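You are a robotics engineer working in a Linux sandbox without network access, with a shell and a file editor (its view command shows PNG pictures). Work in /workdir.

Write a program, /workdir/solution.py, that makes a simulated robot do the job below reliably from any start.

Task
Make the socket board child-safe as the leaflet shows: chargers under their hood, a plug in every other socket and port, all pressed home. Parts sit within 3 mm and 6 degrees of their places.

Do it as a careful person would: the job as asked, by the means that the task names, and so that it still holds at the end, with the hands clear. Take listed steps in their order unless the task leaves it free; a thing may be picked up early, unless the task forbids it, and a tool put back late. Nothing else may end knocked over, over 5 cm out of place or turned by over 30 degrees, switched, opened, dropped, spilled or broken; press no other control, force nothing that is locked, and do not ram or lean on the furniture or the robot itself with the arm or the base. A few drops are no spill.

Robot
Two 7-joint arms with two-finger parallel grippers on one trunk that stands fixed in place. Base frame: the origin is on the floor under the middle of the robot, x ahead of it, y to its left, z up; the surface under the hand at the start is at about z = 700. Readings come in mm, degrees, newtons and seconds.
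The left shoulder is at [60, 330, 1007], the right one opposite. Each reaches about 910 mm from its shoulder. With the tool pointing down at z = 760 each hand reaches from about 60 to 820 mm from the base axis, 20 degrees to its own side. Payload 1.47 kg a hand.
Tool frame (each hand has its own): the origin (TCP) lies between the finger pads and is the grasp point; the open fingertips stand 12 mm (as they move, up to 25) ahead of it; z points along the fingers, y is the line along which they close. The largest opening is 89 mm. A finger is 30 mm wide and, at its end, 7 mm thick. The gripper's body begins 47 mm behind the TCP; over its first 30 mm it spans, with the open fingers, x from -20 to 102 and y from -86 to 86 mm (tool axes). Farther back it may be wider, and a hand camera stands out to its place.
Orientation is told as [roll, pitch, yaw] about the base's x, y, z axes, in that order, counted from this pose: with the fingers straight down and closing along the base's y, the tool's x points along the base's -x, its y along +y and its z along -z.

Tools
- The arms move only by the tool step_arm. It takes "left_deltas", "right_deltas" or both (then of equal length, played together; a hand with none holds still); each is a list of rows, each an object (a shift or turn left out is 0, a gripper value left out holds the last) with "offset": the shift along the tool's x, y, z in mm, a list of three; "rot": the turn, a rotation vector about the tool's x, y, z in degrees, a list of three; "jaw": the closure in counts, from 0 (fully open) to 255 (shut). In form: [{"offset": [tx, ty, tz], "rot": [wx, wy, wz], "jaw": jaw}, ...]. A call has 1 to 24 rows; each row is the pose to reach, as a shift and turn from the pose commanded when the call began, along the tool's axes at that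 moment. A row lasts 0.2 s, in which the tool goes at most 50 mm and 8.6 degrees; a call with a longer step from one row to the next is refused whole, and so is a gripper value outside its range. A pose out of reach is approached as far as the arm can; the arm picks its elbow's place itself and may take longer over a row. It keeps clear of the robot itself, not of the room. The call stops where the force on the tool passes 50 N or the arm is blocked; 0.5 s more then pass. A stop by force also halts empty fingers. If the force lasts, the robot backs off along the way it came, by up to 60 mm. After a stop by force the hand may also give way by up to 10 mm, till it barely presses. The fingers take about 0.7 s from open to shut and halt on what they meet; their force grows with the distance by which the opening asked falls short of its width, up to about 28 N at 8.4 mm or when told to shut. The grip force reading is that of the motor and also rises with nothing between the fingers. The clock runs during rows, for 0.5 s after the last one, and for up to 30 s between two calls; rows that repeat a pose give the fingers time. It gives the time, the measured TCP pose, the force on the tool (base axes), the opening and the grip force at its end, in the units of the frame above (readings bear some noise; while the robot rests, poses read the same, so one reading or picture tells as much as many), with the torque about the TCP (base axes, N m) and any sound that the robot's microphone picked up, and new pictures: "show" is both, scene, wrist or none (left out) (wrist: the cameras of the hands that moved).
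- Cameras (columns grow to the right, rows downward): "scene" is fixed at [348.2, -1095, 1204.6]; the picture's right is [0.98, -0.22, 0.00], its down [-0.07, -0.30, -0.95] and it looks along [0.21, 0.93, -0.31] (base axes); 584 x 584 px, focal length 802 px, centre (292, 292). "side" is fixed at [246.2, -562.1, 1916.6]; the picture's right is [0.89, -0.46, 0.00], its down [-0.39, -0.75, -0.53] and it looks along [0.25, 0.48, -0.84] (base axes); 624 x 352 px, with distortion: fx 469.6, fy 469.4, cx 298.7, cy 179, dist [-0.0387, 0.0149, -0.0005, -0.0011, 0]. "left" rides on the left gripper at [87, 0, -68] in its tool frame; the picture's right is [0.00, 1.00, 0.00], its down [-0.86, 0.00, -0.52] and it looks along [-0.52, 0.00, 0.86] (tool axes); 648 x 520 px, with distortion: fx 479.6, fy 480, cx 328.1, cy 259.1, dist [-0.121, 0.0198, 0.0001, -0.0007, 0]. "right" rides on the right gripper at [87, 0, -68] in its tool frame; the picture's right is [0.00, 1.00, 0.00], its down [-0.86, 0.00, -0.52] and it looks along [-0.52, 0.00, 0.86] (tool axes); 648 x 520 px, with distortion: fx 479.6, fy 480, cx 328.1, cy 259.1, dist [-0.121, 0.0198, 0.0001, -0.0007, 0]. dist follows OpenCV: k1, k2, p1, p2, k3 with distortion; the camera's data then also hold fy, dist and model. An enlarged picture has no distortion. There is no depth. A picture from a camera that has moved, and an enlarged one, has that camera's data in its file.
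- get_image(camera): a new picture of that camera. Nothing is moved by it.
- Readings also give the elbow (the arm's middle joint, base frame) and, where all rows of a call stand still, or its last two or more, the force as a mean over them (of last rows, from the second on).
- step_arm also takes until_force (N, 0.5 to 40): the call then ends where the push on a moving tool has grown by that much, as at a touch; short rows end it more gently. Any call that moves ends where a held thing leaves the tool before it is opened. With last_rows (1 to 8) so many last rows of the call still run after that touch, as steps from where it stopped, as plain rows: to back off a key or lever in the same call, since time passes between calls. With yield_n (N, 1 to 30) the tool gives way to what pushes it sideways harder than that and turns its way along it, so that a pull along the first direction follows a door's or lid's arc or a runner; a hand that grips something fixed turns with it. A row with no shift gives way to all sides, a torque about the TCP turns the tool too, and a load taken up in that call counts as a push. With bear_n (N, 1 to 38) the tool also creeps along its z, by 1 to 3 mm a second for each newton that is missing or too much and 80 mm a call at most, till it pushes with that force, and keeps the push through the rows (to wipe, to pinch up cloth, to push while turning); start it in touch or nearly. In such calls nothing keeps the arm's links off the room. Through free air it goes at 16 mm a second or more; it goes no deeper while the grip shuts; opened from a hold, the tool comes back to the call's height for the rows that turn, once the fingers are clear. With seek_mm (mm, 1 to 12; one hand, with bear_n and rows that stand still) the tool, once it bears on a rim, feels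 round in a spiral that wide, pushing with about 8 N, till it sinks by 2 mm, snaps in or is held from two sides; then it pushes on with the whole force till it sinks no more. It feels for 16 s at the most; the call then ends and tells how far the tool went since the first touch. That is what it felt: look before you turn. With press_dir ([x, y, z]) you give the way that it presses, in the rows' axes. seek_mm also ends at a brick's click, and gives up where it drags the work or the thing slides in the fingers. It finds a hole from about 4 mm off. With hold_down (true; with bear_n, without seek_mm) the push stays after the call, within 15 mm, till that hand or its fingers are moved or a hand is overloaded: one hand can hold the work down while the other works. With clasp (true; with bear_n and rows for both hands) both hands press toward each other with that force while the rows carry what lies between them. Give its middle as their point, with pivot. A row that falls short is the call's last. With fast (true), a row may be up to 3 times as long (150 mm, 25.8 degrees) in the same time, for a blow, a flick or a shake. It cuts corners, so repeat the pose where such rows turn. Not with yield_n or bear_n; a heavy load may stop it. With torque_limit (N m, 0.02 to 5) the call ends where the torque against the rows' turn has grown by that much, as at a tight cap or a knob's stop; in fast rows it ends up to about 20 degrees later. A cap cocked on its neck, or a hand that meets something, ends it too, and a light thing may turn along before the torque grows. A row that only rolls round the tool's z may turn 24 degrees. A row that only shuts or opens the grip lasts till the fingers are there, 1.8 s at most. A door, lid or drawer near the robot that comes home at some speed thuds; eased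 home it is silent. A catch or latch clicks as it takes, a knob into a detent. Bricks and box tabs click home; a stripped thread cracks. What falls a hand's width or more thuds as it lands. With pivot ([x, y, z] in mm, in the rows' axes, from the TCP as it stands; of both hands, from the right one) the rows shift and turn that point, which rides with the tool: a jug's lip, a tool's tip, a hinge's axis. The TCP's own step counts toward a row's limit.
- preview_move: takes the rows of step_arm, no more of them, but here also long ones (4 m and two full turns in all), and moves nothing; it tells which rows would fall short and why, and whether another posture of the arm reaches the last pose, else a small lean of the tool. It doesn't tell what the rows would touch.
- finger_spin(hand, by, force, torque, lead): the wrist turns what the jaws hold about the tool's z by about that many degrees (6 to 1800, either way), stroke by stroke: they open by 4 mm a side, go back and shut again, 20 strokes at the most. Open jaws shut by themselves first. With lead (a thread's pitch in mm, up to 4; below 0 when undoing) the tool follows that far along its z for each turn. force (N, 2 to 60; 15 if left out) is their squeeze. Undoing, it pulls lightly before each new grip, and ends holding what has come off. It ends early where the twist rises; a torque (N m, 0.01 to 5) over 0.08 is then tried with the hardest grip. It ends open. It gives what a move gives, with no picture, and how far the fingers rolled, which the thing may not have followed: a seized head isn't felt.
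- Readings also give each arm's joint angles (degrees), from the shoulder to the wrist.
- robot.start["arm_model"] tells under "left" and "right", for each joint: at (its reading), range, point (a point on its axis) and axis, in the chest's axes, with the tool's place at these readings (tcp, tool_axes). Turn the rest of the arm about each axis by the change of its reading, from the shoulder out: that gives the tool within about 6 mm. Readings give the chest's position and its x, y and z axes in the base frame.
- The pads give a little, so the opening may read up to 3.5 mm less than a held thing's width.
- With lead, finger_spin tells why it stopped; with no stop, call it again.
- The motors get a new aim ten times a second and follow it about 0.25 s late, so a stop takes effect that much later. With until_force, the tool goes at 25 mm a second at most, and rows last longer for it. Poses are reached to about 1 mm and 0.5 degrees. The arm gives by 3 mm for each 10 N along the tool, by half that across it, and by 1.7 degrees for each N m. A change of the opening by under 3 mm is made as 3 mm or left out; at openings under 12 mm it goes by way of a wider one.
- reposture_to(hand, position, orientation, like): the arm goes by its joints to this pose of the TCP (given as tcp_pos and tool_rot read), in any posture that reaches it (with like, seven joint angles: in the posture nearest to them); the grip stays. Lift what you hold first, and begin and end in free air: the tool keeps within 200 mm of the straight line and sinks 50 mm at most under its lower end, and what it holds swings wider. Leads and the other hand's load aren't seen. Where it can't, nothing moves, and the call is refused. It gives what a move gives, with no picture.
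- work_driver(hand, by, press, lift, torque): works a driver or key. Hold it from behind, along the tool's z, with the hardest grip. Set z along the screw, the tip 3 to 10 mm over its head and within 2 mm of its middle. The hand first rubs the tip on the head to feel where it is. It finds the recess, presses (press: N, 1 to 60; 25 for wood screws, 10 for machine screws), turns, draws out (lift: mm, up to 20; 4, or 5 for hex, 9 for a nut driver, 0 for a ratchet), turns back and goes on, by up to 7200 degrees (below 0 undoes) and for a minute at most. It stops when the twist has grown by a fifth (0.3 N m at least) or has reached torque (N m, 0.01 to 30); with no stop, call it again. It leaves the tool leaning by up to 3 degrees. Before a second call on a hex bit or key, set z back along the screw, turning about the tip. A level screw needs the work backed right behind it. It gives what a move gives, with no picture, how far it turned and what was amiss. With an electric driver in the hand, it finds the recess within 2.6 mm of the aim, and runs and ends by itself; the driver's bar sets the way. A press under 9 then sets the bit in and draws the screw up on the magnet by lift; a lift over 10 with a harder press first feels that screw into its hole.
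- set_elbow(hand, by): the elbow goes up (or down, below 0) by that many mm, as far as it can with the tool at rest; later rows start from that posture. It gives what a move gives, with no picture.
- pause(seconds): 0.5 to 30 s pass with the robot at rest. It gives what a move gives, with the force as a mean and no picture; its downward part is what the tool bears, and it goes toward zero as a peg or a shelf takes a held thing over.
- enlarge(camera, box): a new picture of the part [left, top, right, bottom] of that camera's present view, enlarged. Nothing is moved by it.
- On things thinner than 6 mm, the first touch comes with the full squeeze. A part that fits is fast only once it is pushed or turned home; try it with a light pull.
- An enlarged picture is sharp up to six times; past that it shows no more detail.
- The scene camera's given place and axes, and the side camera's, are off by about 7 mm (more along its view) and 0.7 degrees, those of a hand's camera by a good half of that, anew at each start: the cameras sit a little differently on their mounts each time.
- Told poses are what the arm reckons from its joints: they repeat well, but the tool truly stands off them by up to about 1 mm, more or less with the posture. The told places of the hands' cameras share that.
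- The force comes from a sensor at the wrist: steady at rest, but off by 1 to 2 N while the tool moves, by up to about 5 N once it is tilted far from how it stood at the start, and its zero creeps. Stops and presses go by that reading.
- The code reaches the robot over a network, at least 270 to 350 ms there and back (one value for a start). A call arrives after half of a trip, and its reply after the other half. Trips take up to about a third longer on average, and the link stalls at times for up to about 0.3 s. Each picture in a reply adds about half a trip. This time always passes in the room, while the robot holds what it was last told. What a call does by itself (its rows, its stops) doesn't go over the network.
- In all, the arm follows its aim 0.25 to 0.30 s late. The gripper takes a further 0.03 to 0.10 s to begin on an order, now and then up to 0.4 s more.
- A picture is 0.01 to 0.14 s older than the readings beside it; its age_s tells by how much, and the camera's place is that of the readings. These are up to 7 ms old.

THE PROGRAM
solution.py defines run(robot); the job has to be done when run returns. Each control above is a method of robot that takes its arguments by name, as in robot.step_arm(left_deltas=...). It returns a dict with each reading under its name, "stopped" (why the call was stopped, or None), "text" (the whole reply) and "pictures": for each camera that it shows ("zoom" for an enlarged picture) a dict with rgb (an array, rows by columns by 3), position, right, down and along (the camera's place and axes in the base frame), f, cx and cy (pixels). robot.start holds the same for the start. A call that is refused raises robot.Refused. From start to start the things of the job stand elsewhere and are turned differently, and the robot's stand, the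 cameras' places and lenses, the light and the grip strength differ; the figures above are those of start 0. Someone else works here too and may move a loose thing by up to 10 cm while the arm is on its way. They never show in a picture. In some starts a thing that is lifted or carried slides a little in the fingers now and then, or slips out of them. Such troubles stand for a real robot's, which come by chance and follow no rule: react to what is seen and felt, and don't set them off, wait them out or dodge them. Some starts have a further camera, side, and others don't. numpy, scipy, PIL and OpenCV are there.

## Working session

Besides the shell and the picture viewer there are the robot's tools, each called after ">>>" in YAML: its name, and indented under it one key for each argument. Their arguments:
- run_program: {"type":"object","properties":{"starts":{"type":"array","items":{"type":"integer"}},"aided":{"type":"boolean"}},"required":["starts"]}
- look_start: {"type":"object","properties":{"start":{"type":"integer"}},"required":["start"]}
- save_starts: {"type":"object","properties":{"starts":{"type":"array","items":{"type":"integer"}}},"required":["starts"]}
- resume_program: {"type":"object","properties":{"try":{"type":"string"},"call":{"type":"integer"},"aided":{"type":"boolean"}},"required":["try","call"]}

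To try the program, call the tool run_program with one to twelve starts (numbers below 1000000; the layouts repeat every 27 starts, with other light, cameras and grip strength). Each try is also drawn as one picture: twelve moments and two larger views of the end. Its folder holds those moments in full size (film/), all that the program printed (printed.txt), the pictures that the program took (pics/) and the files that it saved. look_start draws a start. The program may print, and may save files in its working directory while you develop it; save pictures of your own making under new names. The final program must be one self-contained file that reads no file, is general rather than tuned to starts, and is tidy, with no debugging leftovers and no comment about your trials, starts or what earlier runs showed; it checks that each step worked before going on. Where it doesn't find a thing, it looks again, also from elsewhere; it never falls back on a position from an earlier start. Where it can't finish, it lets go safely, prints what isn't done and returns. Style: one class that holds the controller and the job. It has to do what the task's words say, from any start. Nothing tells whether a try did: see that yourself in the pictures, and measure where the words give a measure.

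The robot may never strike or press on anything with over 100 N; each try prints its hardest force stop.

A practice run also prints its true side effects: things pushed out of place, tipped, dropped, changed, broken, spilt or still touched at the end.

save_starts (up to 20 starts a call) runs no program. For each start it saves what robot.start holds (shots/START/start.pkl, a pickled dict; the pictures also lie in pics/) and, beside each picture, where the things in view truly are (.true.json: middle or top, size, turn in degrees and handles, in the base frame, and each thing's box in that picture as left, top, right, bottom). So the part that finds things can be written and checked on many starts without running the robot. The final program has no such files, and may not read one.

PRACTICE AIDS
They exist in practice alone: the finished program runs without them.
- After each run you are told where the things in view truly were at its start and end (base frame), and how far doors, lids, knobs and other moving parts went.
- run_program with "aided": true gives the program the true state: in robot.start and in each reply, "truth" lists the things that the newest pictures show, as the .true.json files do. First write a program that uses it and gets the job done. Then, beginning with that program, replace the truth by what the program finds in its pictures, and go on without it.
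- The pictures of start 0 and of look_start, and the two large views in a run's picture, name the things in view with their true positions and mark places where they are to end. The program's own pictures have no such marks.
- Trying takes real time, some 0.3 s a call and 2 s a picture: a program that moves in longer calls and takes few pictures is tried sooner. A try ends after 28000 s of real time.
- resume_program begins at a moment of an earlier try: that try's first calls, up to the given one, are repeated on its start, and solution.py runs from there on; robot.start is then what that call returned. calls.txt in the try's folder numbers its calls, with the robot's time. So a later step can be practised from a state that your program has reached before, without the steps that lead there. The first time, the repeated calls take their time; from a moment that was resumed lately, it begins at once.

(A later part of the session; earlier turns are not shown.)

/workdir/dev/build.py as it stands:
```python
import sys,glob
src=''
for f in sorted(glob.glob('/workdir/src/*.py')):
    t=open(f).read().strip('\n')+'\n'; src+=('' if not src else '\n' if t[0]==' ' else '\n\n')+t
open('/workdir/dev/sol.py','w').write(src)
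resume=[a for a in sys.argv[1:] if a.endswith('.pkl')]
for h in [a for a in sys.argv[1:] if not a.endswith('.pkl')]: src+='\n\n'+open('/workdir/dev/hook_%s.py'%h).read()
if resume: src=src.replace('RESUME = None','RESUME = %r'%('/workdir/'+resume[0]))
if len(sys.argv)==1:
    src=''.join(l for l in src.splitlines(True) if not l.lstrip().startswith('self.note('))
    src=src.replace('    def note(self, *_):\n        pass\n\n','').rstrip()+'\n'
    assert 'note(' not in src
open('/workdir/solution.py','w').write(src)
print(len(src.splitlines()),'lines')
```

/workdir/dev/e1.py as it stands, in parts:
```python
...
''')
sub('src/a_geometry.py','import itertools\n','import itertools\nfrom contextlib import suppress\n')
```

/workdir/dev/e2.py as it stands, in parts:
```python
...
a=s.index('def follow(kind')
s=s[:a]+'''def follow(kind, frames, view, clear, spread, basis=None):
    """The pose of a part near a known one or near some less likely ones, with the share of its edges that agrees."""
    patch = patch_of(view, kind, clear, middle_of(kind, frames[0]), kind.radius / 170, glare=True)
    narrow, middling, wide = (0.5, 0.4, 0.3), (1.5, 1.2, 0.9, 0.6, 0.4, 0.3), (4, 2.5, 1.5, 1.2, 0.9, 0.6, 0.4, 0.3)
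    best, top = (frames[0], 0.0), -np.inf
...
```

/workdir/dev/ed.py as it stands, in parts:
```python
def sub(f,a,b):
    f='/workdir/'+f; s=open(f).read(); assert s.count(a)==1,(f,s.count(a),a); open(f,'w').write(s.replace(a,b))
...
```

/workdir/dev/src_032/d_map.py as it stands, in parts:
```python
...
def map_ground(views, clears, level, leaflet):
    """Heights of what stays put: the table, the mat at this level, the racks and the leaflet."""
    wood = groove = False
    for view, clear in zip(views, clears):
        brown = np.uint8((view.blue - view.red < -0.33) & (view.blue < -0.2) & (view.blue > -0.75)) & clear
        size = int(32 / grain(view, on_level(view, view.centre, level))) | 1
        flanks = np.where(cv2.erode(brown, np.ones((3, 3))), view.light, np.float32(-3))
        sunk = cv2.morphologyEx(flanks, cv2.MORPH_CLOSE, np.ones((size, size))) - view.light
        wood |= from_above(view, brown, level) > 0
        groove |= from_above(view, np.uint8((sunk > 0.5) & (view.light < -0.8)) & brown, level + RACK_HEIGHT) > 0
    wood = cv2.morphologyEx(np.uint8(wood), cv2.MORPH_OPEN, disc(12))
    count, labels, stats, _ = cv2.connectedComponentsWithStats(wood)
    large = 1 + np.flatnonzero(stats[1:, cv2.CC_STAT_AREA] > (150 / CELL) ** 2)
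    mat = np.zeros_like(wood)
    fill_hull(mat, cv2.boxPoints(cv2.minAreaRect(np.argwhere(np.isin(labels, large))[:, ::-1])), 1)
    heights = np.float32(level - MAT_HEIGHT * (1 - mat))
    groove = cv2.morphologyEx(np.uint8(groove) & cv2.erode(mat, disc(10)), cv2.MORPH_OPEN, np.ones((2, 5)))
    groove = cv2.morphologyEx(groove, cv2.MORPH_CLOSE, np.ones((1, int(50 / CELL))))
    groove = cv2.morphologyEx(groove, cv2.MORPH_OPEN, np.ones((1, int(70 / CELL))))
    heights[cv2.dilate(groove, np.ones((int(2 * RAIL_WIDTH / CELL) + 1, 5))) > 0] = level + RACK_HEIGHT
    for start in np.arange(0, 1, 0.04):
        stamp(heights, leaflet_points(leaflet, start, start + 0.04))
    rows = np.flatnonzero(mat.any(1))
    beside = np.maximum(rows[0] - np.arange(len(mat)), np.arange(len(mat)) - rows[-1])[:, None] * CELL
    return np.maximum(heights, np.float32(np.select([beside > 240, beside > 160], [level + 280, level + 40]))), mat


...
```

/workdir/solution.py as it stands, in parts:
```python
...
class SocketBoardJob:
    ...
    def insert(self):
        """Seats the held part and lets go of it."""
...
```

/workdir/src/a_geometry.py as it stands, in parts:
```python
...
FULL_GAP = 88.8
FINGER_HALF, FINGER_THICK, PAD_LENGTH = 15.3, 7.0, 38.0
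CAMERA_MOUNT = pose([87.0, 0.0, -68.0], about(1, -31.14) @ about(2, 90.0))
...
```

```bash
cd /workdir && sed -n 1480,1820p solution.py
```

```text
                raise RuntimeError(f"the move was stopped: {self.reading['stopped']}")
        distance, angle = apart(self.tool(hand), poses[-1])
        return distance < 5 and angle < 2.5

    def straighten(self, hand):
        """Brings an arm to rest at its side, in a plain posture if it finds one there or a little nearer."""
        arm = self.arms[hand]
        rest, tucked = pose(RESTS * [1, SIDE[hand], 1], tool_rotation(np.zeros(3), 180))
        plain = posture(arm, rest)
        for place in (rest, tucked, rest):
            self.play(hand, self.route(hand, rest, plain))
            if abs(self.joints(hand) - plain.joints).max() > 60:
                self.reading = self.robot.set_elbow(hand=hand, by=300)
            if abs(self.joints(hand) - plain.joints).max() < 25:
                break
            with suppress(self.robot.Refused):
                like = posture(arm, place).joints.tolist()
                self.reading = self.robot.reposture_to(hand=hand, position=place[:3, 3].tolist(),
                                                       orientation=[0, 0, 180], like=like)
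                if place is rest:
                    break
        if apart(self.tool(hand), rest)[0] > 60:
            raise RuntimeError("the arm finds no way to its rest")

    def travel(self, hand, target, gap=None):
        """Goes to a pose anywhere over the table, by way of the rest if the arm is or would get twisted."""
        self.activate(hand)
        arm = self.arms[hand]
        goal = posture(arm, target)
        if goal is None:
            raise RuntimeError("the pose is out of reach")
        twisted = abs(self.joints(hand)[1]) > 25 and abs(self.joints(hand)[2]) > 95
        if twisted or not self.follow_route(hand, self.route(hand, target, goal, gap), gap):
            self.straighten(hand)
            if not self.follow_route(hand, self.route(hand, target, goal, gap), gap):
                raise RuntimeError("the arm does not get to the pose")
        if elbow_lean(arm, self.joints(hand)) > goal.lean + 22:
            self.reading = self.robot.set_elbow(hand=hand, by=150)

    def activate(self, hand):
        """Lets one arm work at a time: the other goes to rest at its side."""
        if self.active not in (None, hand):
            self.straighten(self.active)
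        self.active = hand

    # ------------------------------------------------------------ looking

    def look(self, hand, points=None):
        """A view from a hand's camera: whole, or enlarged round these points."""
        lens, mount = self.lens[hand], self.mount[hand]
        if points is None:
            picture = self.robot.get_image(camera=hand)["pictures"][hand]
        else:
            size = np.array(lens["rgb"].shape[1::-1])
            pixels = project(SimpleNamespace(camera=self.tool(hand) @ mount, f=lens["f"],
                                             centre=np.array([lens["cx"], lens["cy"]])), points)
            low, high = np.clip(pixels.min(0), 0, size), np.clip(pixels.max(0), 0, size)
            half = size / 2 * np.clip(((high - low) / size).max(), 1 / 6, 0.99)
            centre = np.clip((low + high) / 2, half, size - half)
            box = np.concatenate([centre - half, centre + half]).astype(int).tolist()
            picture = self.robot.enlarge(camera=hand, box=box)["pictures"]["zoom"]
        view = view_of(picture, hand, self.told_mount[hand], self.gap(hand))
        return develop(view, mount, self.bias[hand], self.white[hand])

    def look_at(self, hand, kind, frame, margin):
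        grown = kind.points[::3] + margin * unit(kind.points[::3] - kind.middle)
        return self.look(hand, apply(frame, grown))

    def look_from_above(self, hand, x, y):
        camera = pose([x - 15, y, self.level + 555], about(2, -90) @ about(0, 182))
        self.travel(hand, camera @ inverse(self.mount[hand]), FULL_GAP)
        return self.look(hand)

    def go_to_see(self, hands, target, distance, radius, seen_from, but=None):
        """Brings a camera to look at a target from a side that is not among those given, and adds that side."""
        margins = margins_of(self.heights(but))
        for hand, scale in itertools.product(hands, (1.0, 1.35)):
            tool = viewpoint(self.arms[hand], self.tool(hand), self.mount[hand], target, scale * distance, radius,
                             margins, seen_from)
            if tool is not None:
                self.travel(hand, tool, FULL_GAP)
                seen_from.append(unit((tool @ self.mount[hand])[:3, 3] - target))
                return hand
        raise RuntimeError("there is no place to look from")

    def hands_for(self, place):
        """Both hands, the handier one for this place first."""
        return sorted(HANDS, key=lambda hand: -SIDE[hand] * place[1] - 80 * (hand == self.active))

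    def things(self, but=None):
        """The kind and the pose of each part that is on the board or lies about."""
        on_board = [(kind, self.board @ frame) for kind in LEAFLET_ORDER for frame in self.seated[kind.name].values()]
        return on_board + [(item.kind, item.frame) for item in self.loose if item is not but]

    def heights(self, but=None):
        heights = self.ground.copy()
        for piece in BOARD_PIECES if self.board is not None else ():
            stamp(heights, apply(self.board, piece.points), self.board[:3, 2])
        for kind, frame in self.things(but):
            for piece in kind.pieces:
                stamp(heights, apply(frame, piece.points))
        return heights

    def clear_for(self, view, kind, but=None, pad_too=False):
        """The part of a view in which only the part that is sought can have its colour."""
        clear = view.clear.copy()
        paint(clear, view, leaflet_points(self.leaflet), 0)
        if kind is THREE_PIN or kind is HOOD and not pad_too:
            piece = BOARD_PIECES[3 if kind is THREE_PIN else 2]
            paint(clear, view, apply(self.board, piece.points + np.sign(piece.points - piece.frame[:3, 3])), 0)
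        for other, frame in self.things(but):
            if other is kind:
                paint_pieces(clear, view, kind.pieces, frame, 0)
        return clear

    # ------------------------------------------------------------ finding the board and the parts

    def mat_edge(self):
        return np.array([MAP_CORNER[0] + CELL * cv2.boundingRect(self.mat)[0], 0.0, self.level])

    def tipped_boards(self):
        """The poses that the board takes as it tips over the mat's front edge."""
        if self.mat is None:
            return []
        edge, now = self.mat_edge(), np.degrees(np.arcsin(self.board[0, 2]))
        return pose(edge, about(1, -now - np.arange(0.4, 7, 1.3))) @ pose(-edge) @ self.board

    def track_board(self, view, spread=NEARBY, in_front=()):
        """Updates the board's pose from a view and gives the fit; None if the board isn't seen where it was."""
        unhidden = view.clear.copy()
        held = [(self.held.kind, view.tool @ self.held.frame)] if self.holds(view.hand) else []
        tall = [(kind, frame) for kind, frame in self.things() if kind in (CHARGER, HOOD)]
        for kind, frame in [*held, *in_front, *tall]:
            paint_pieces(unhidden, view, kind.pieces, frame, 0)
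        unhidden = cv2.erode(unhidden, np.ones((5, 5)))
        clear, plugs = np.ones_like(unhidden), []
        for kind, frame in self.things():
            paint_pieces(clear, view, kind.pieces, frame, 0)
        clear = cv2.erode(clear, np.ones((5, 5))) & unhidden
        for kind in (THREE_PIN, TWO_PIN, PORT_PLUG):
            seats = [seat for seat in self.seated[kind.name].values()
                     if sample(view.inside, project(view, apply(self.board @ seat, kind.points[::9]))).any()]
            plugs += itertools.product([kind], seats, [tinted(view, kind, unhidden)] if seats else [])
        best = fit_board(view, self.board, spread, clear, plugs, (2.5, 1.2, 0.6))
        offsets = lattice([0, -14, 14], [0, -14, 14], [0])[:9 if spread is ANYWHERE else 1]
        for starts, reaches in ((self.tipped_boards(), (4, 2.5, 1.2, 0.6)),
                                (self.board @ pose(offsets), (12, 8, 4, 2, 1, 0.6))):
            for start in starts if best.share < 0.8 and spread is not IN_PLACE else ():
                other = fit_board(view, start, spread, clear, plugs, reaches)
                best = other if other.share > best.share + 0.1 and other.count > 40 else best
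        if best.share < 0.6 or best.count < (120 if spread is ANYWHERE else 12):
            return best if best.tried < 25 and spread is not ANYWHERE else None
        self.board = best.frame
        return best

    def spot_board(self, view):
        """Looks for the board anywhere in a view from above."""
        before, guess = self.board, guess_board(view, self.level + BOARD_HEIGHT)
        for self.board in (guess, guess @ pose(rotation=about(2, 180))):
            fit = self.track_board(view, ANYWHERE)
            if fit is not None:
                return fit
        self.board = before
        return None

    def find_board(self, hands):
        for hand, (x, y) in itertools.product(hands, ((620, 40), (520, 120), (700, 180), (560, -120))):
            fit = self.spot_board(self.look_from_above(hand, x, y * SIDE[hand]))
            if fit is not None:
                return fit
        raise RuntimeError("the board is not to be seen")

    def calibrate_camera(self, hand, overview):
        """Finds how this hand's camera truly sits, from views of the board."""
        matches, seen_from = [(self.spot_board(overview) or self.find_board([hand])).lines], []
        self.white[hand] = white_of(matches[0].view, self.board)
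        for _ in range(14):
            self.go_to_see([hand], self.board[:3, 3], 310, 30, seen_from)
            del seen_from[:-5]
            before = self.board
            fit = self.track_board(self.look(hand), ANYWHERE) or self.find_board([hand])
            matches = matches + [fit.lines] if apart(before, self.board)[0] < 30 else [fit.lines]
            if len(matches) >= 5:
                mount, board, share = calibrate(matches[-5:], self.board, self.told_mount[hand])
                if share > 0.85:
                    self.mount[hand], self.board = mount, board
                    return
        raise RuntimeError("the camera could not be calibrated")

    def first_survey(self):
        """Calibrates both cameras, maps what stays put and lists the parts."""
        views = []
        for hand in HANDS:
            own = [self.look_from_above(hand, x, y * SIDE[hand]) for x, y in SURVEYS[0]]
            before = self.board
            self.calibrate_camera(hand, own[-1])
            if before is not None and apart(before, self.board)[0] < 6:
                self.bias[hand] = before[:3, 3] - self.board[:3, 3]
                self.board = shifted(self.board, self.bias[hand])
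            views += [develop(view, self.mount[hand], self.bias[hand], self.white[hand]) for view in own]
        self.level = self.board[2, 3] - BOARD_HEIGHT
        self.leaflet = find_leaflet([views[2], views[5]], self.level)
        clears = [view.clear.copy() for view in views]
        for view, clear in zip(views, clears):
            paint_pieces(clear, view, BOARD_PIECES, self.board, 0)
            paint(clear, view, leaflet_points(self.leaflet), 0)
        self.ground, self.mat = map_ground(views, clears, self.level, self.leaflet)
        self.list_parts(views)

    def survey(self, places):
        """Looks over the whole top anew."""
        views = []
        for hand in self.hands_for(np.zeros(3)):
            views += [self.look_from_above(hand, x, y * SIDE[hand]) for x, y in places]
            self.track_board(views[-1], ANYWHERE) or self.find_board([hand])
        self.list_parts(views)

    def list_parts(self, views):
        """Replaces the list of loose parts by those that the views show, as many as seats are free."""
        self.loose, self.astray = [], False
        for kind in (THREE_PIN, TWO_PIN, PORT_PLUG, HOOD, CHARGER):
            clears = [self.clear_for(view, kind, pad_too=not self.free_seats(CHARGER)) for view in views]
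            taken = [(middle_of(other, frame), other.radius) for other, frame in self.things() if kind is CHARGER]
            found = []
            for _, place in sorted((blob for view, clear in zip(views, clears)
                                    for blob in blobs(view, kind, clear, self.level + 25)), key=lambda blob: -blob[0]):
                if near_mat(self.mat, place) and all(np.linalg.norm((place - other)[:2]) > 0.9 * radius
                                                     for other, radius in taken):
                    taken.append((place, kind.radius))
                    found.append(rough_pose(kind, views, clears, place))
            found = [(SimpleNamespace(kind=kind, frame=frame), score) for frame, score in found if score > 0.45]
            found.sort(key=lambda entry: 0.15 * len(self.setbacks_of(entry[0])) - entry[1])
            self.loose += [item for item, _ in found[:len(self.free_seats(kind))]]

    def setbacks_of(self, item):
        """The attempts that failed on a part where it lies now."""
        return [attempt for attempt in self.setbacks if attempt.kind is item.kind
                and np.linalg.norm(attempt.place - middle_of(item.kind, item.frame)) < item.kind.radius]

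    def free_seats(self, kind):
        return {number: self.board @ seat for number, seat in enumerate(kind.seats)
                if number not in self.seated[kind.name]}

    # ------------------------------------------------------------ taking and leaving parts

    def forget(self, item):
        self.loose = [other for other in self.loose if other is not item]

    def inspect(self, item):
        """Measures how a loose part lies, from two sides or more."""
        kind, views, seen_from = item.kind, [], []
        guess = middle_of(kind, item.frame)
        self.attempt = SimpleNamespace(kind=kind, place=guess, tool=None)
        least = 3 if self.setbacks_of(item) else 2
        while len(views) < least + 2:
            hand = self.go_to_see(self.hands_for(guess), guess, 190 + 2 * kind.radius, kind.radius, seen_from, item)
            views.append(self.look(hand, guess + 1.15 * (kind.radius + 8) * np.vstack([np.eye(3), -np.eye(3)])))
            if len(views) >= least:
                latest = views[-3:]
                floor = heights_at(self.ground, guess + lattice([-30, 0, 30], [-30, 0, 30], [0])).min()
                frame, share = locate(kind, latest, [self.clear_for(view, kind, item) for view in latest],
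                                      item.frame, min(floor, self.level))
                if share > 0.5:
                    item.frame = frame
                    return
                if share < 0.25:
                    break
        self.forget(item)
        raise RuntimeError(f"the {kind.name} is not where it was")

    def withdraw(self, hand, gap):
        """Opens the fingers and draws them back the way they came."""
        self.set_gap(hand, gap)
        self.held = None
        self.glide(hand, backed(self.tool(hand), APPROACH), 18.0)

    def last_look(self, hand, item, rough):
        """Corrects a part's pose from just before the grasp: by its own outline, or by the board that hems it in."""
        kind, before = item.kind, self.board
        base = BOARD_PIECES[4]
        if rough and (abs((inverse(self.board @ base.frame) @ item.frame)[:2, 3]) < base.half[:2] + 20).all():
            self.track_board(self.look(hand))
            item.frame = self.board @ inverse(before) @ item.frame
            return
        view = self.look_at(hand, kind, item.frame, 10)
        frame, share = follow(kind, [item.frame], view, self.clear_for(view, kind, item), [1.5, 1.5, 0.7, 1, 1, 2])
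        if share < 0.35 or apart(frame, item.frame)[0] > 6:
            raise RuntimeError(f"the {kind.name} is not seen where it was")
        item.frame = frame

    def pick(self, item, carry):
        """Takes a part, after a last look at it, and lifts it."""
        kind, hand, gap = item.kind, carry.hand, opening_for(carry.width, carry.skew)
        self.attempt.tool = skewed(kind, item.frame, carry.skew) @ carry.grasp
        self.travel(hand, backed(self.attempt.tool, APPROACH), gap)
        self.last_look(hand, item, carry.rough)
        target = skewed(kind, item.frame, carry.skew) @ carry.grasp
        way_in = np.array([backed(target, share * APPROACH) for share in (0.95, 0.8, 0.6, 0.4, 0.2, 0.1, 0, 0)])
        if not self.play(hand, way_in, until_force=7) and apart(self.tool(hand), target)[0] > 2.5:
            self.glide(hand, backed(self.tool(hand), APPROACH), 18.0)
            raise RuntimeError(f"the fingers met something on the way to the {kind.name}")
        self.set_gap(hand, 0)
        width = max(self.gap(hand) + 1, 5.0) if carry.rough else carry.width
        if abs(self.gap(hand) + 1 - width) > 2.8:
            self.withdraw(hand, max(gap, self.gap(hand) + 5))
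            raise RuntimeError(f"the fingers did not close on the {kind.name} as planned")
        self.forget(item)
        in_hand = inverse(carry.grasp)
        self.held = SimpleNamespace(item=item, kind=kind, hand=hand, frame=in_hand, width=width, seat=carry.seat,
                                    contact=apply(in_hand, carry.contact[None])[0], taken_at=target, rough=carry.rough)
        self.glide(hand, shifted(self.tool(hand), UP * LIFT), 12.0)

    def check_grip(self):
        if self.gap(self.held.hand) < (1.2 if self.held.rough else self.held.width - 4):
            raise RuntimeError(f"the {self.held.kind.name} has slipped out of the fingers")

    def measure_held(self):
        """Measures how the part sits in the fingers, between which it may have slid or turned."""
        self.check_grip()
        held = self.held
        view = self.look_at(held.hand, held.kind, self.tool(held.hand) @ held.frame, 10)
        clear = view.clear if held.kind is CHARGER else self.clear_for(view, held.kind)
        if held.kind is PORT_PLUG:
            clear = past_fingers(view, clear, 1.8)
        basis = view.tool @ pose(held.contact)
        guesses = [basis @ pose([x, 0, z], about(1, pitch)) @ pose(-held.contact) @ held.frame
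                   for pitch, x, z in lattice([0, -12, 12, -24, 24], [0, -5, 5], [0, 5])]
        frame, share = follow(held.kind, guesses, view, clear, [3, 0.9, 3, 1, 5, 1], basis)
        if share < 0.35:
            raise RuntimeError(f"the {held.kind.name} is not to be made out in the fingers")
        held.frame = inverse(view.tool) @ frame
        return view

    def put_down(self, target):
        """Lowers the tool to this pose, or till it feels a touch, and leaves the part there."""
        held, hand = self.held, self.held.hand
        self.check_grip()
        self.play(hand, np.array([shifted(target, UP * height) for height in (20, 15, 10, 7, 5, 3, 1.5, 0, -1, -1)]),
                  until_force=4)
        held.item.frame = self.tool(hand) @ held.frame
        self.withdraw(hand, opening_for(held.width + 6 * held.rough))
```

```bash
cd /workdir && sed -n 1820,2150p solution.py
```

```text
        self.withdraw(hand, opening_for(held.width + 6 * held.rough))
        self.loose.append(held.item)

    def carry_to(self, end):
        """Leaves the held part in this pose."""
        held = self.held
        for _ in range(1 if held.rough else 2):
            if not held.rough:
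                self.measure_held()
            self.travel(held.hand, shifted(end @ inverse(held.frame), UP * 22))
        self.put_down(end @ inverse(held.frame))

    # ------------------------------------------------------------ seating parts

    def choose_seat(self):
        """The number and the pose on the board of the free seat that suits the part best as it is held."""
        held, arm = self.held, self.arms[self.held.hand]
        options = [(number, held.kind.seats[number] @ twin) for number in self.free_seats(held.kind)
                   for twin in held.kind.twins]
        tools = np.array([self.board @ seat @ inverse(held.frame) for _, seat in options])
        roomy = margins_of(self.heights())
        room = np.min([room_cost(margins, shifted(tools, UP * 1.5), np.full(len(tools), held.width)) + surcharge
                       for margins, surcharge in ((roomy, 0), (SimpleNamespace(near=roomy.bare, far=roomy.far), 8))], 0)
        cost = room + reach_cost(arm, tools) + [5 * (number != held.seat) for number, _ in options]
        for i in np.argsort(cost):
            if np.isfinite(cost[i]) and within_reach(arm, tools[i]):
                return options[i]
        raise RuntimeError(f"no free seat can be reached with the {held.kind.name} held so")

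    def over_seat(self, seat, height):
        """The tool's pose that holds the part at this height over its seat."""
        return self.board @ shifted(seat, UP * height) @ inverse(self.held.frame)

    def height_over(self, seat):
        return (inverse(self.board @ seat) @ self.tool(self.held.hand) @ self.held.frame)[2, 3]

    def come_over_seat(self):
        """Carries the part over a seat, following the board if that has been moved."""
        hand, kind = self.held.hand, self.held.kind
        height = CHARGER.top + PAD_HEIGHT + 15 if kind is HOOD else kind.entry + 25
        for _ in range(3):
            number, seat = self.choose_seat()
            before = self.board
            self.travel(hand, self.over_seat(seat, height))
            self.check_grip()
            if self.track_board(self.look(hand)) is None:
                self.find_board([other for other in HANDS if other != hand])
            elif apart(before, self.board)[0] < 10:
                self.measure_held()
                if kind is HOOD:
                    self.glide(hand, self.over_seat(seat, height))
                return number, seat
        raise RuntimeError("the board does not stay put")

    def line_up(self, seat):
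        """Brings the part just over its seat, by pictures that show both."""
        hand, height = self.held.hand, self.held.kind.entry + HOVER
        self.glide(hand, self.over_seat(seat, height), 5.0, until_force=7)
        for _ in range(4):
            if self.track_board(self.look(hand), (2, 2, 1, 0.2, 0.2, 0.5)) is None and self.held.kind is not HOOD:
                raise RuntimeError("the board is not where it was")
            self.track_board(self.measure_held(), IN_PLACE)
            distance, angle = apart(self.tool(hand) @ self.held.frame, self.board @ shifted(seat, UP * height))
            if distance < 2 and angle < 1.5:
                return
            self.glide(hand, self.over_seat(seat, height), 5.0, until_force=7)
        raise RuntimeError("the part does not come to rest over its seat")

    def begin_press(self, hand, point):
        """Notes what a hand reads before it presses on this point: the force and the tool's rotation."""
        tool = self.tool(hand)
        return SimpleNamespace(hand=hand, force=self.force(hand), rotation=tool[:3, :3], normal=self.board[:3, 2],
                               point=apply(inverse(tool), point[None]), snapped=False)

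    def push(self, press):
        return (self.force(press.hand) - press.force) @ press.normal

    def listen(self, press):
        press.snapped = press.snapped or "snap" in str(self.reading.get("heard"))

    def bear_down(self, press, force, most):
        """Shifts the tool's aim toward this push along the board's normal, away from any push or lean across it."""
        hand, normal, tool = press.hand, press.normal, self.tool(press.hand)
        step = np.clip(ARM_GIVE * (force - self.push(press)), -most, most)
        across = self.force(hand) - press.force - self.push(press) * normal
        outward = unit((tool[:3, 3] - self.arms[hand].shoulder) * [1, 1, 0])
        shift = SIDE_GIVE * across - step * (normal + OUTWARD_GIVE * outward)
        lean = np.clip(rotvec_of(press.rotation @ tool[:3, :3].T), -0.7, 0.7)
        shares = np.array([[0.4], [0.8], [1.0], [1.0]])
        self.play(hand, pose(tool[:3, 3] + shares * shift, turn(shares * lean) @ tool[:3, :3]))
        self.listen(press)

    def follow_tilt(self, press):
        """Turns the tool along with the board, which may tip when it is pressed beyond the mat's edge."""
        tool = self.tool(press.hand)
        point = apply(tool, press.point)[0]
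        if press.snapped or point[0] > self.mat_edge()[0]:
            return
        self.track_board(self.look(press.hand), TIPPING)
        tilt = swing(press.normal, self.board[:3, 2])
        if np.linalg.norm(tilt) > 0.8:
            self.glide(press.hand, pose(point, turn(tilt)) @ pose(-point) @ tool)
            self.listen(press)
            press.normal, press.rotation = self.board[:3, 2], turn(tilt) @ press.rotation

    def press_up_to(self, press, force):
        """Presses ever harder, till the push reaches this force or the part has snapped home."""
        for _ in range(12):
            if self.push(press) > (min(force, 12) if press.snapped else force):
                return
            self.bear_down(press, min(self.push(press) + 8, force + 3), 6.0)
            self.follow_tilt(press)

    def ease_off(self, press):
        for _ in range(5):
            if self.push(press) < 4:
                return
            self.bear_down(press, 1.0, 12.0)

    def engage(self, seat, press, feel):
        """Lets the part into the seat under a light push, and feels round for that unless it is plainly in."""
        hand, entry = press.hand, self.held.kind.entry
        heights = (HOVER - 1, HOVER - 1, 2, 0, -1.5, -3, -4.5, -4.5)
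        self.play(hand, np.array([self.over_seat(seat, entry + height) for height in heights]), until_force=9)
        self.listen(press)
        self.press_up_to(press, 7)
        if not press.snapped and (feel or self.height_over(seat) > entry - 5):
            self.ease_off(press)
            down = self.tool(hand)[:3, :3].T @ -press.normal
            self.play(hand, self.tool(hand)[None], bear_n=10, seek_mm=4, press_dir=down.tolist())
            self.listen(press)
            self.follow_tilt(press)

    def seat_height(self, hand, kind, seat):
        """How far a part stands out of this seat, as seen; None if it isn't seen there."""
        self.track_board(self.look(hand), (3, 3, 1, 0.2, 0.2, 1), [(kind, self.board @ seat)])
        view = self.look_at(hand, kind, self.board @ seat, 22)
        self.track_board(view, IN_PLACE, [(kind, self.board @ seat)])
        home = self.board @ seat
        frame, share = follow(bare_body(kind), home @ pose(np.outer([0, 4, 9], UP)), view, self.clear_for(view, kind),
                              [0.4, 0.4, 4, 1, 1, 1], home)
        return (inverse(home) @ frame)[2, 3] if share > 0.35 else None

    def insert(self):
        """Seats the held part and lets go of it."""
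        held, hand, kind = self.held, self.held.hand, self.held.kind
        self.measure_held()
        number, seat = self.come_over_seat()
        for attempt in range(3):
            self.line_up(seat)
            board, press = self.board, self.begin_press(hand, (self.tool(hand) @ held.frame)[:3, 3])
            self.engage(seat, press, feel=attempt > 0)
            if press.snapped or self.height_over(seat) < kind.entry - 2.5:
                self.press_up_to(press, kind.press)
            self.ease_off(press)
            sunk, self.board = self.height_over(seat) < min(kind.entry - 6, 6), board
            if press.snapped or sunk:
                self.withdraw(hand, opening_for(held.width))
                return self.confirm(hand, held.item, number, seat, press.snapped)
            self.glide(hand, self.over_seat(seat, kind.entry + HOVER + 8), 4.0)
            self.measure_held()
        raise RuntimeError(f"the {kind.name} does not go in")

    def confirm(self, hand, item, number, seat, pressed):
        """Checks that a part is home, if need be from other sides; presses it in if it stands out or made no snap."""
        kind, seen_from = item.kind, []
        for attempt in range(5):
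            height = self.seat_height(hand, kind, seat)
            if height is not None and height < 2.0 and pressed:
                self.seated[kind.name][number] = seat
                return
            item.frame = self.board @ shifted(seat, UP * max(height or 0, 0))
            self.loose.append(item)
            if attempt == 4 or attempt > 1 and height is None:
                raise RuntimeError(f"the {kind.name} is not seated")
            if height is not None and (attempt or not pressed):
                self.press_with_tips(hand, kind, item.frame)
                pressed = True
            self.go_to_see([hand], middle_of(kind, item.frame), 190 + 2 * kind.radius, kind.radius, seen_from, item)
            self.forget(item)

    def seat_under(self, item):
        """The number and the pose on the board of a free seat in which a part already sticks, or None."""
        for number, twin in itertools.product(self.free_seats(item.kind), item.kind.twins):
            seat = item.kind.seats[number] @ twin
            x, y, z = (inverse(self.board @ seat) @ item.frame)[:3, 3]
            if np.hypot(x, y) < 3 and z < item.kind.entry - 3 and apart(self.board @ seat, item.frame)[1] < 8:
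                return number, seat
        return None

    def press_with_tips(self, hand, kind, frame):
        """Presses on the top of a part with the shut fingers."""
        top = apply(frame, [[0, 0, kind.top]])[0]
        tools = backed(pose(top, frame[:3, :3] @ about(2, np.arange(0, 360, 90)) @ FINGERS_DOWN), tip_reach(0))
        target = tools[np.argmin(reach_cost(self.arms[hand], tools))]
        self.travel(hand, backed(target, 15), 0)
        board, press = self.board, self.begin_press(hand, top + 15 * frame[:3, 2])
        self.glide(hand, backed(target, -2), 3.0, until_force=5)
        self.press_up_to(press, kind.press)
        self.ease_off(press)
        self.glide(hand, backed(self.tool(hand), APPROACH), 8.0)
        self.board = board

    # ------------------------------------------------------------ the whole job

    def lies_far(self, item):
        return min(np.linalg.norm(arm.shoulder - item.frame[:3, 3]) for arm in self.arms.values()) > FAR_OFF

    def next_carry(self, item, goals, pressing):
        """A carry toward the goals; a rough one for a part that is hemmed in, hard to reach or has often failed."""
        setbacks = self.setbacks_of(item)
        scene = (margins_of(prop_up(self.heights(item), item.kind, item.frame)), self.mat, self.level,
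                 [attempt.tool for attempt in setbacks if attempt.tool is not None])
        carry = plan(self.arms, item.kind, item.frame, goals, pressing, *scene)
        if carry is None or len(setbacks) > 2 or self.lies_far(item) and carry.cost > 22:
            carry = plan_clearing(self.arms, item.kind, item.frame, self.board, *scene) or carry
        return carry

    def fetch(self, item, goals, pressing=True):
        """Gets a part into a grasp that can bring it to one of these poses, if need be by way of other rests."""
        for _ in range(8):
            carry, rakes = self.next_carry(item, goals, pressing), []
            hoods = [other for other in self.loose if other.kind is HOOD and other is not item]
            if hoods and self.lies_far(item) and (carry is None or carry.rough and carry.cost > 12):
                arm = self.arms[self.hands_for(item.frame[:3, 3])[0]]
                rakes = raking_poses(arm, item.kind, item.frame, margins_of(self.heights(item)))
            if rakes:
                self.rake_in(item, hoods[0], rakes)
            elif carry is None:
                raise RuntimeError(f"there is no way to take the {item.kind.name}")
            else:
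                self.pick(item, carry)
                if carry.seat is not None:
                    return carry
                self.carry_to(carry.end)
            self.inspect(item)
        raise RuntimeError(f"the {item.kind.name} does not come to lie handily")

    def rake_in(self, item, hood, rakes):
        """Draws a part that lies beyond reach nearer with the hood, and lays the hood back where it was."""
        self.inspect(hood)
        home, carry = hood.frame, self.fetch(hood, dict(enumerate(rakes)), pressing=False)
        hand, outward = carry.hand, unit(carry.end[:3, 2] * [1, 1, 0])
        self.travel(hand, shifted(carry.end @ carry.grasp, UP * LIFT - STROKE * outward))
        self.measure_held()
        behind = carry.end @ inverse(self.held.frame)
        self.glide(hand, shifted(behind, UP * LIFT), 12.0, until_force=10)
        self.glide(hand, behind, 4.0, until_force=4)
        self.glide(hand, shifted(self.tool(hand), -STROKE * outward), 5.0, until_force=10)
        item.frame = shifted(item.frame, (self.tool(hand) - behind)[:3, 3] * [1, 1, 0] + 5 * outward)
        self.glide(hand, shifted(self.tool(hand), UP * LIFT + 12 * outward), 6.0)
        self.carry_to(hood.frame)
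        self.inspect(hood)
        spots, safe = free_spots(HOOD, home, margins_of(self.heights(hood)), self.mat, self.level)
        for _, rests in itertools.islice(stations(HOOD, spots[:1], safe), 1):
            self.carry_to(self.fetch(hood, dict(enumerate(rests)), pressing=False).end)

    def deliver(self, item):
        """Brings one part into a seat, or presses it home if it already sticks in one."""
        self.inspect(item)
        place = self.seat_under(item)
        if place is not None and len(self.setbacks_of(item)) < 2:
            self.forget(item)
            self.confirm(self.active, item, *place, pressed=False)
        else:
            self.fetch(item, self.free_seats(item.kind))
            self.insert()

    def recover(self):
        """After a setback, a part still held goes back to where it was taken, and the hand ends open and clear."""
        held = self.held
        if held is None:
            return
        hand = held.hand
        try:
            self.check_grip()
            self.glide(hand, shifted(self.tool(hand), UP * 20), 8.0)
            target = held.item.frame @ inverse(held.frame)
            target = target if apart(target, held.taken_at)[1] < 12 else held.taken_at
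            self.travel(hand, shifted(target, UP * 22))
            self.put_down(target)
        except self.troubles:
            if self.gap(hand) > 3:
                drop = self.tool(hand)[2, 3] - self.level + MAT_HEIGHT
                self.glide(hand, shifted(self.tool(hand), -UP * drop), 5.0, until_force=5)
            self.withdraw(hand, opening_for(max(self.gap(hand), held.width)))

    def fill(self, kind):
        """Fills the seats of one kind, for as long as there is hope; each setback is followed by a new survey."""
        setbacks = in_vain = 0
        while self.free_seats(kind) and setbacks < 14 and in_vain < 4:
            items = [item for item in self.loose if item.kind is kind]
            self.attempt = None
            try:
                if self.astray or not items:
                    self.survey(SURVEYS[in_vain % 2])
                    in_vain += 1
                else:
                    in_vain = 0
                    self.deliver(min(items, key=lambda item: (len(self.setbacks_of(item)), item.frame[0, 3])))
            except self.troubles as setback:
                print(f"Setback: {setback}.")
                setbacks, self.astray = setbacks + 1, True
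                self.setbacks += [self.attempt] if self.attempt else []
                self.recover()

    def work(self):
        try:
            for hand in HANDS:
                self.straighten(hand)
            self.first_survey()
            for kind in LEAFLET_ORDER:
                if kind is not HOOD or not self.free_seats(CHARGER):
                    self.fill(kind)
            self.activate(None)
        except self.troubles as setback:
            print(f"Stopped: {setback}.")
            with suppress(*self.troubles):
                self.recover()
        missing = [f"{len(kind.seats) - len(self.seated[kind.name])} x {kind.name}" for kind in LEAFLET_ORDER
                   if len(self.seated[kind.name]) < len(kind.seats)]
        print(f"Not done: {', '.join(missing)}." if missing else "All parts are seated.")


def run(robot):
    SocketBoardJob(robot).work()
```

```bash
cd /workdir && python - <<'E'
import ast,re,collections
s=open('solution.py').read(); t=ast.parse(s)
words=collections.Counter(re.findall(r'[A-Za-z_]\w*',s))
names=set()
for n in ast.walk(t):
    if isinstance(n,(ast.FunctionDef,ast.ClassDef)): names.add(n.name)
    if isinstance(n,ast.alias): names.add(n.asname or n.name)
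for n in t.body:
    if isinstance(n,ast.Assign):
        for x in ast.walk(n):
            if isinstance(x,ast.Name) and isinstance(x.ctx,ast.Store): names.add(x.id)
print('used once:',[n for n in names if words[n]<2])
for f in ast.walk(t):
    if isinstance(f,ast.FunctionDef):
        st={x.id for x in ast.walk(f) if isinstance(x,ast.Name) and isinstance(x.ctx,ast.Store)}|{a.arg for a in f.args.args}
        ld={x.id for x in ast.walk(f) if isinstance(x,ast.Name) and isinstance(x.ctx,ast.Load)}
        u=st-ld-{'_','self'}
        if u: print(f.name,u)
print([l for l in s.splitlines() if re.search(r'\bopen\(|imwrite|pickle|truth|trial|debug|TODO',l)])
E
cp solution.py dev/final_041.py; rm -rf dev/src_041; cp -r src dev/src_041; df -h /workdir | tail -1
```

```text
used once: ['PAD_LENGTH', '__init__']
map_ground {'count'}
[]
/dev/vda        252G   20G   62G  25% /
```

```bash
cd /workdir && python - <<'E'
import sys; sys.path.insert(0,'dev')
from ed import sub
sub('src/a_geometry.py','FINGER_HALF, FINGER_THICK, PAD_LENGTH = 15.3, 7.0, 38.0','FINGER_HALF, FINGER_THICK = 15.3, 7.0')
sub('src/d_map.py','    count, labels, stats, _ = cv2.connectedComponentsWithStats(wood)','    _, labels, stats, _ = cv2.connectedComponentsWithStats(wood)')
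E
grep -rn PAD_LENGTH dev/hook_*.py src | head; python dev/build.py && python -m py_compile solution.py && cp solution.py dev/final_041.py && rm -rf dev/src_041 && cp -r src dev/src_041; md5sum solution.py; cat dev/ends.py
```

```text
2145 lines
0883bcba6956e9e466947faea7a49a46  solution.py
import sys,glob,cv2,numpy as np
ims=[]
for d in sorted(glob.glob('/workdir/runs/%s_start*'%sys.argv[1])):
    f=sorted(glob.glob(d+'/film/11_*'))[0]; im=cv2.imread(f); h,w=im.shape[:2]
    im=cv2.resize(im[int(h*.42):int(h*.80),int(w*.08):int(w*.92)],None,fx=1.3,fy=1.3,interpolation=cv2.INTER_CUBIC)
    cv2.putText(im,d.split('/')[-1],(4,20),0,.6,(0,255,255),2); ims.append(im)
while len(ims)%2: ims.append(ims[0]*0)
cv2.imwrite('m1.png',np.vstack([np.hstack(ims[i:i+2]) for i in range(0,len(ims),2)]))
```

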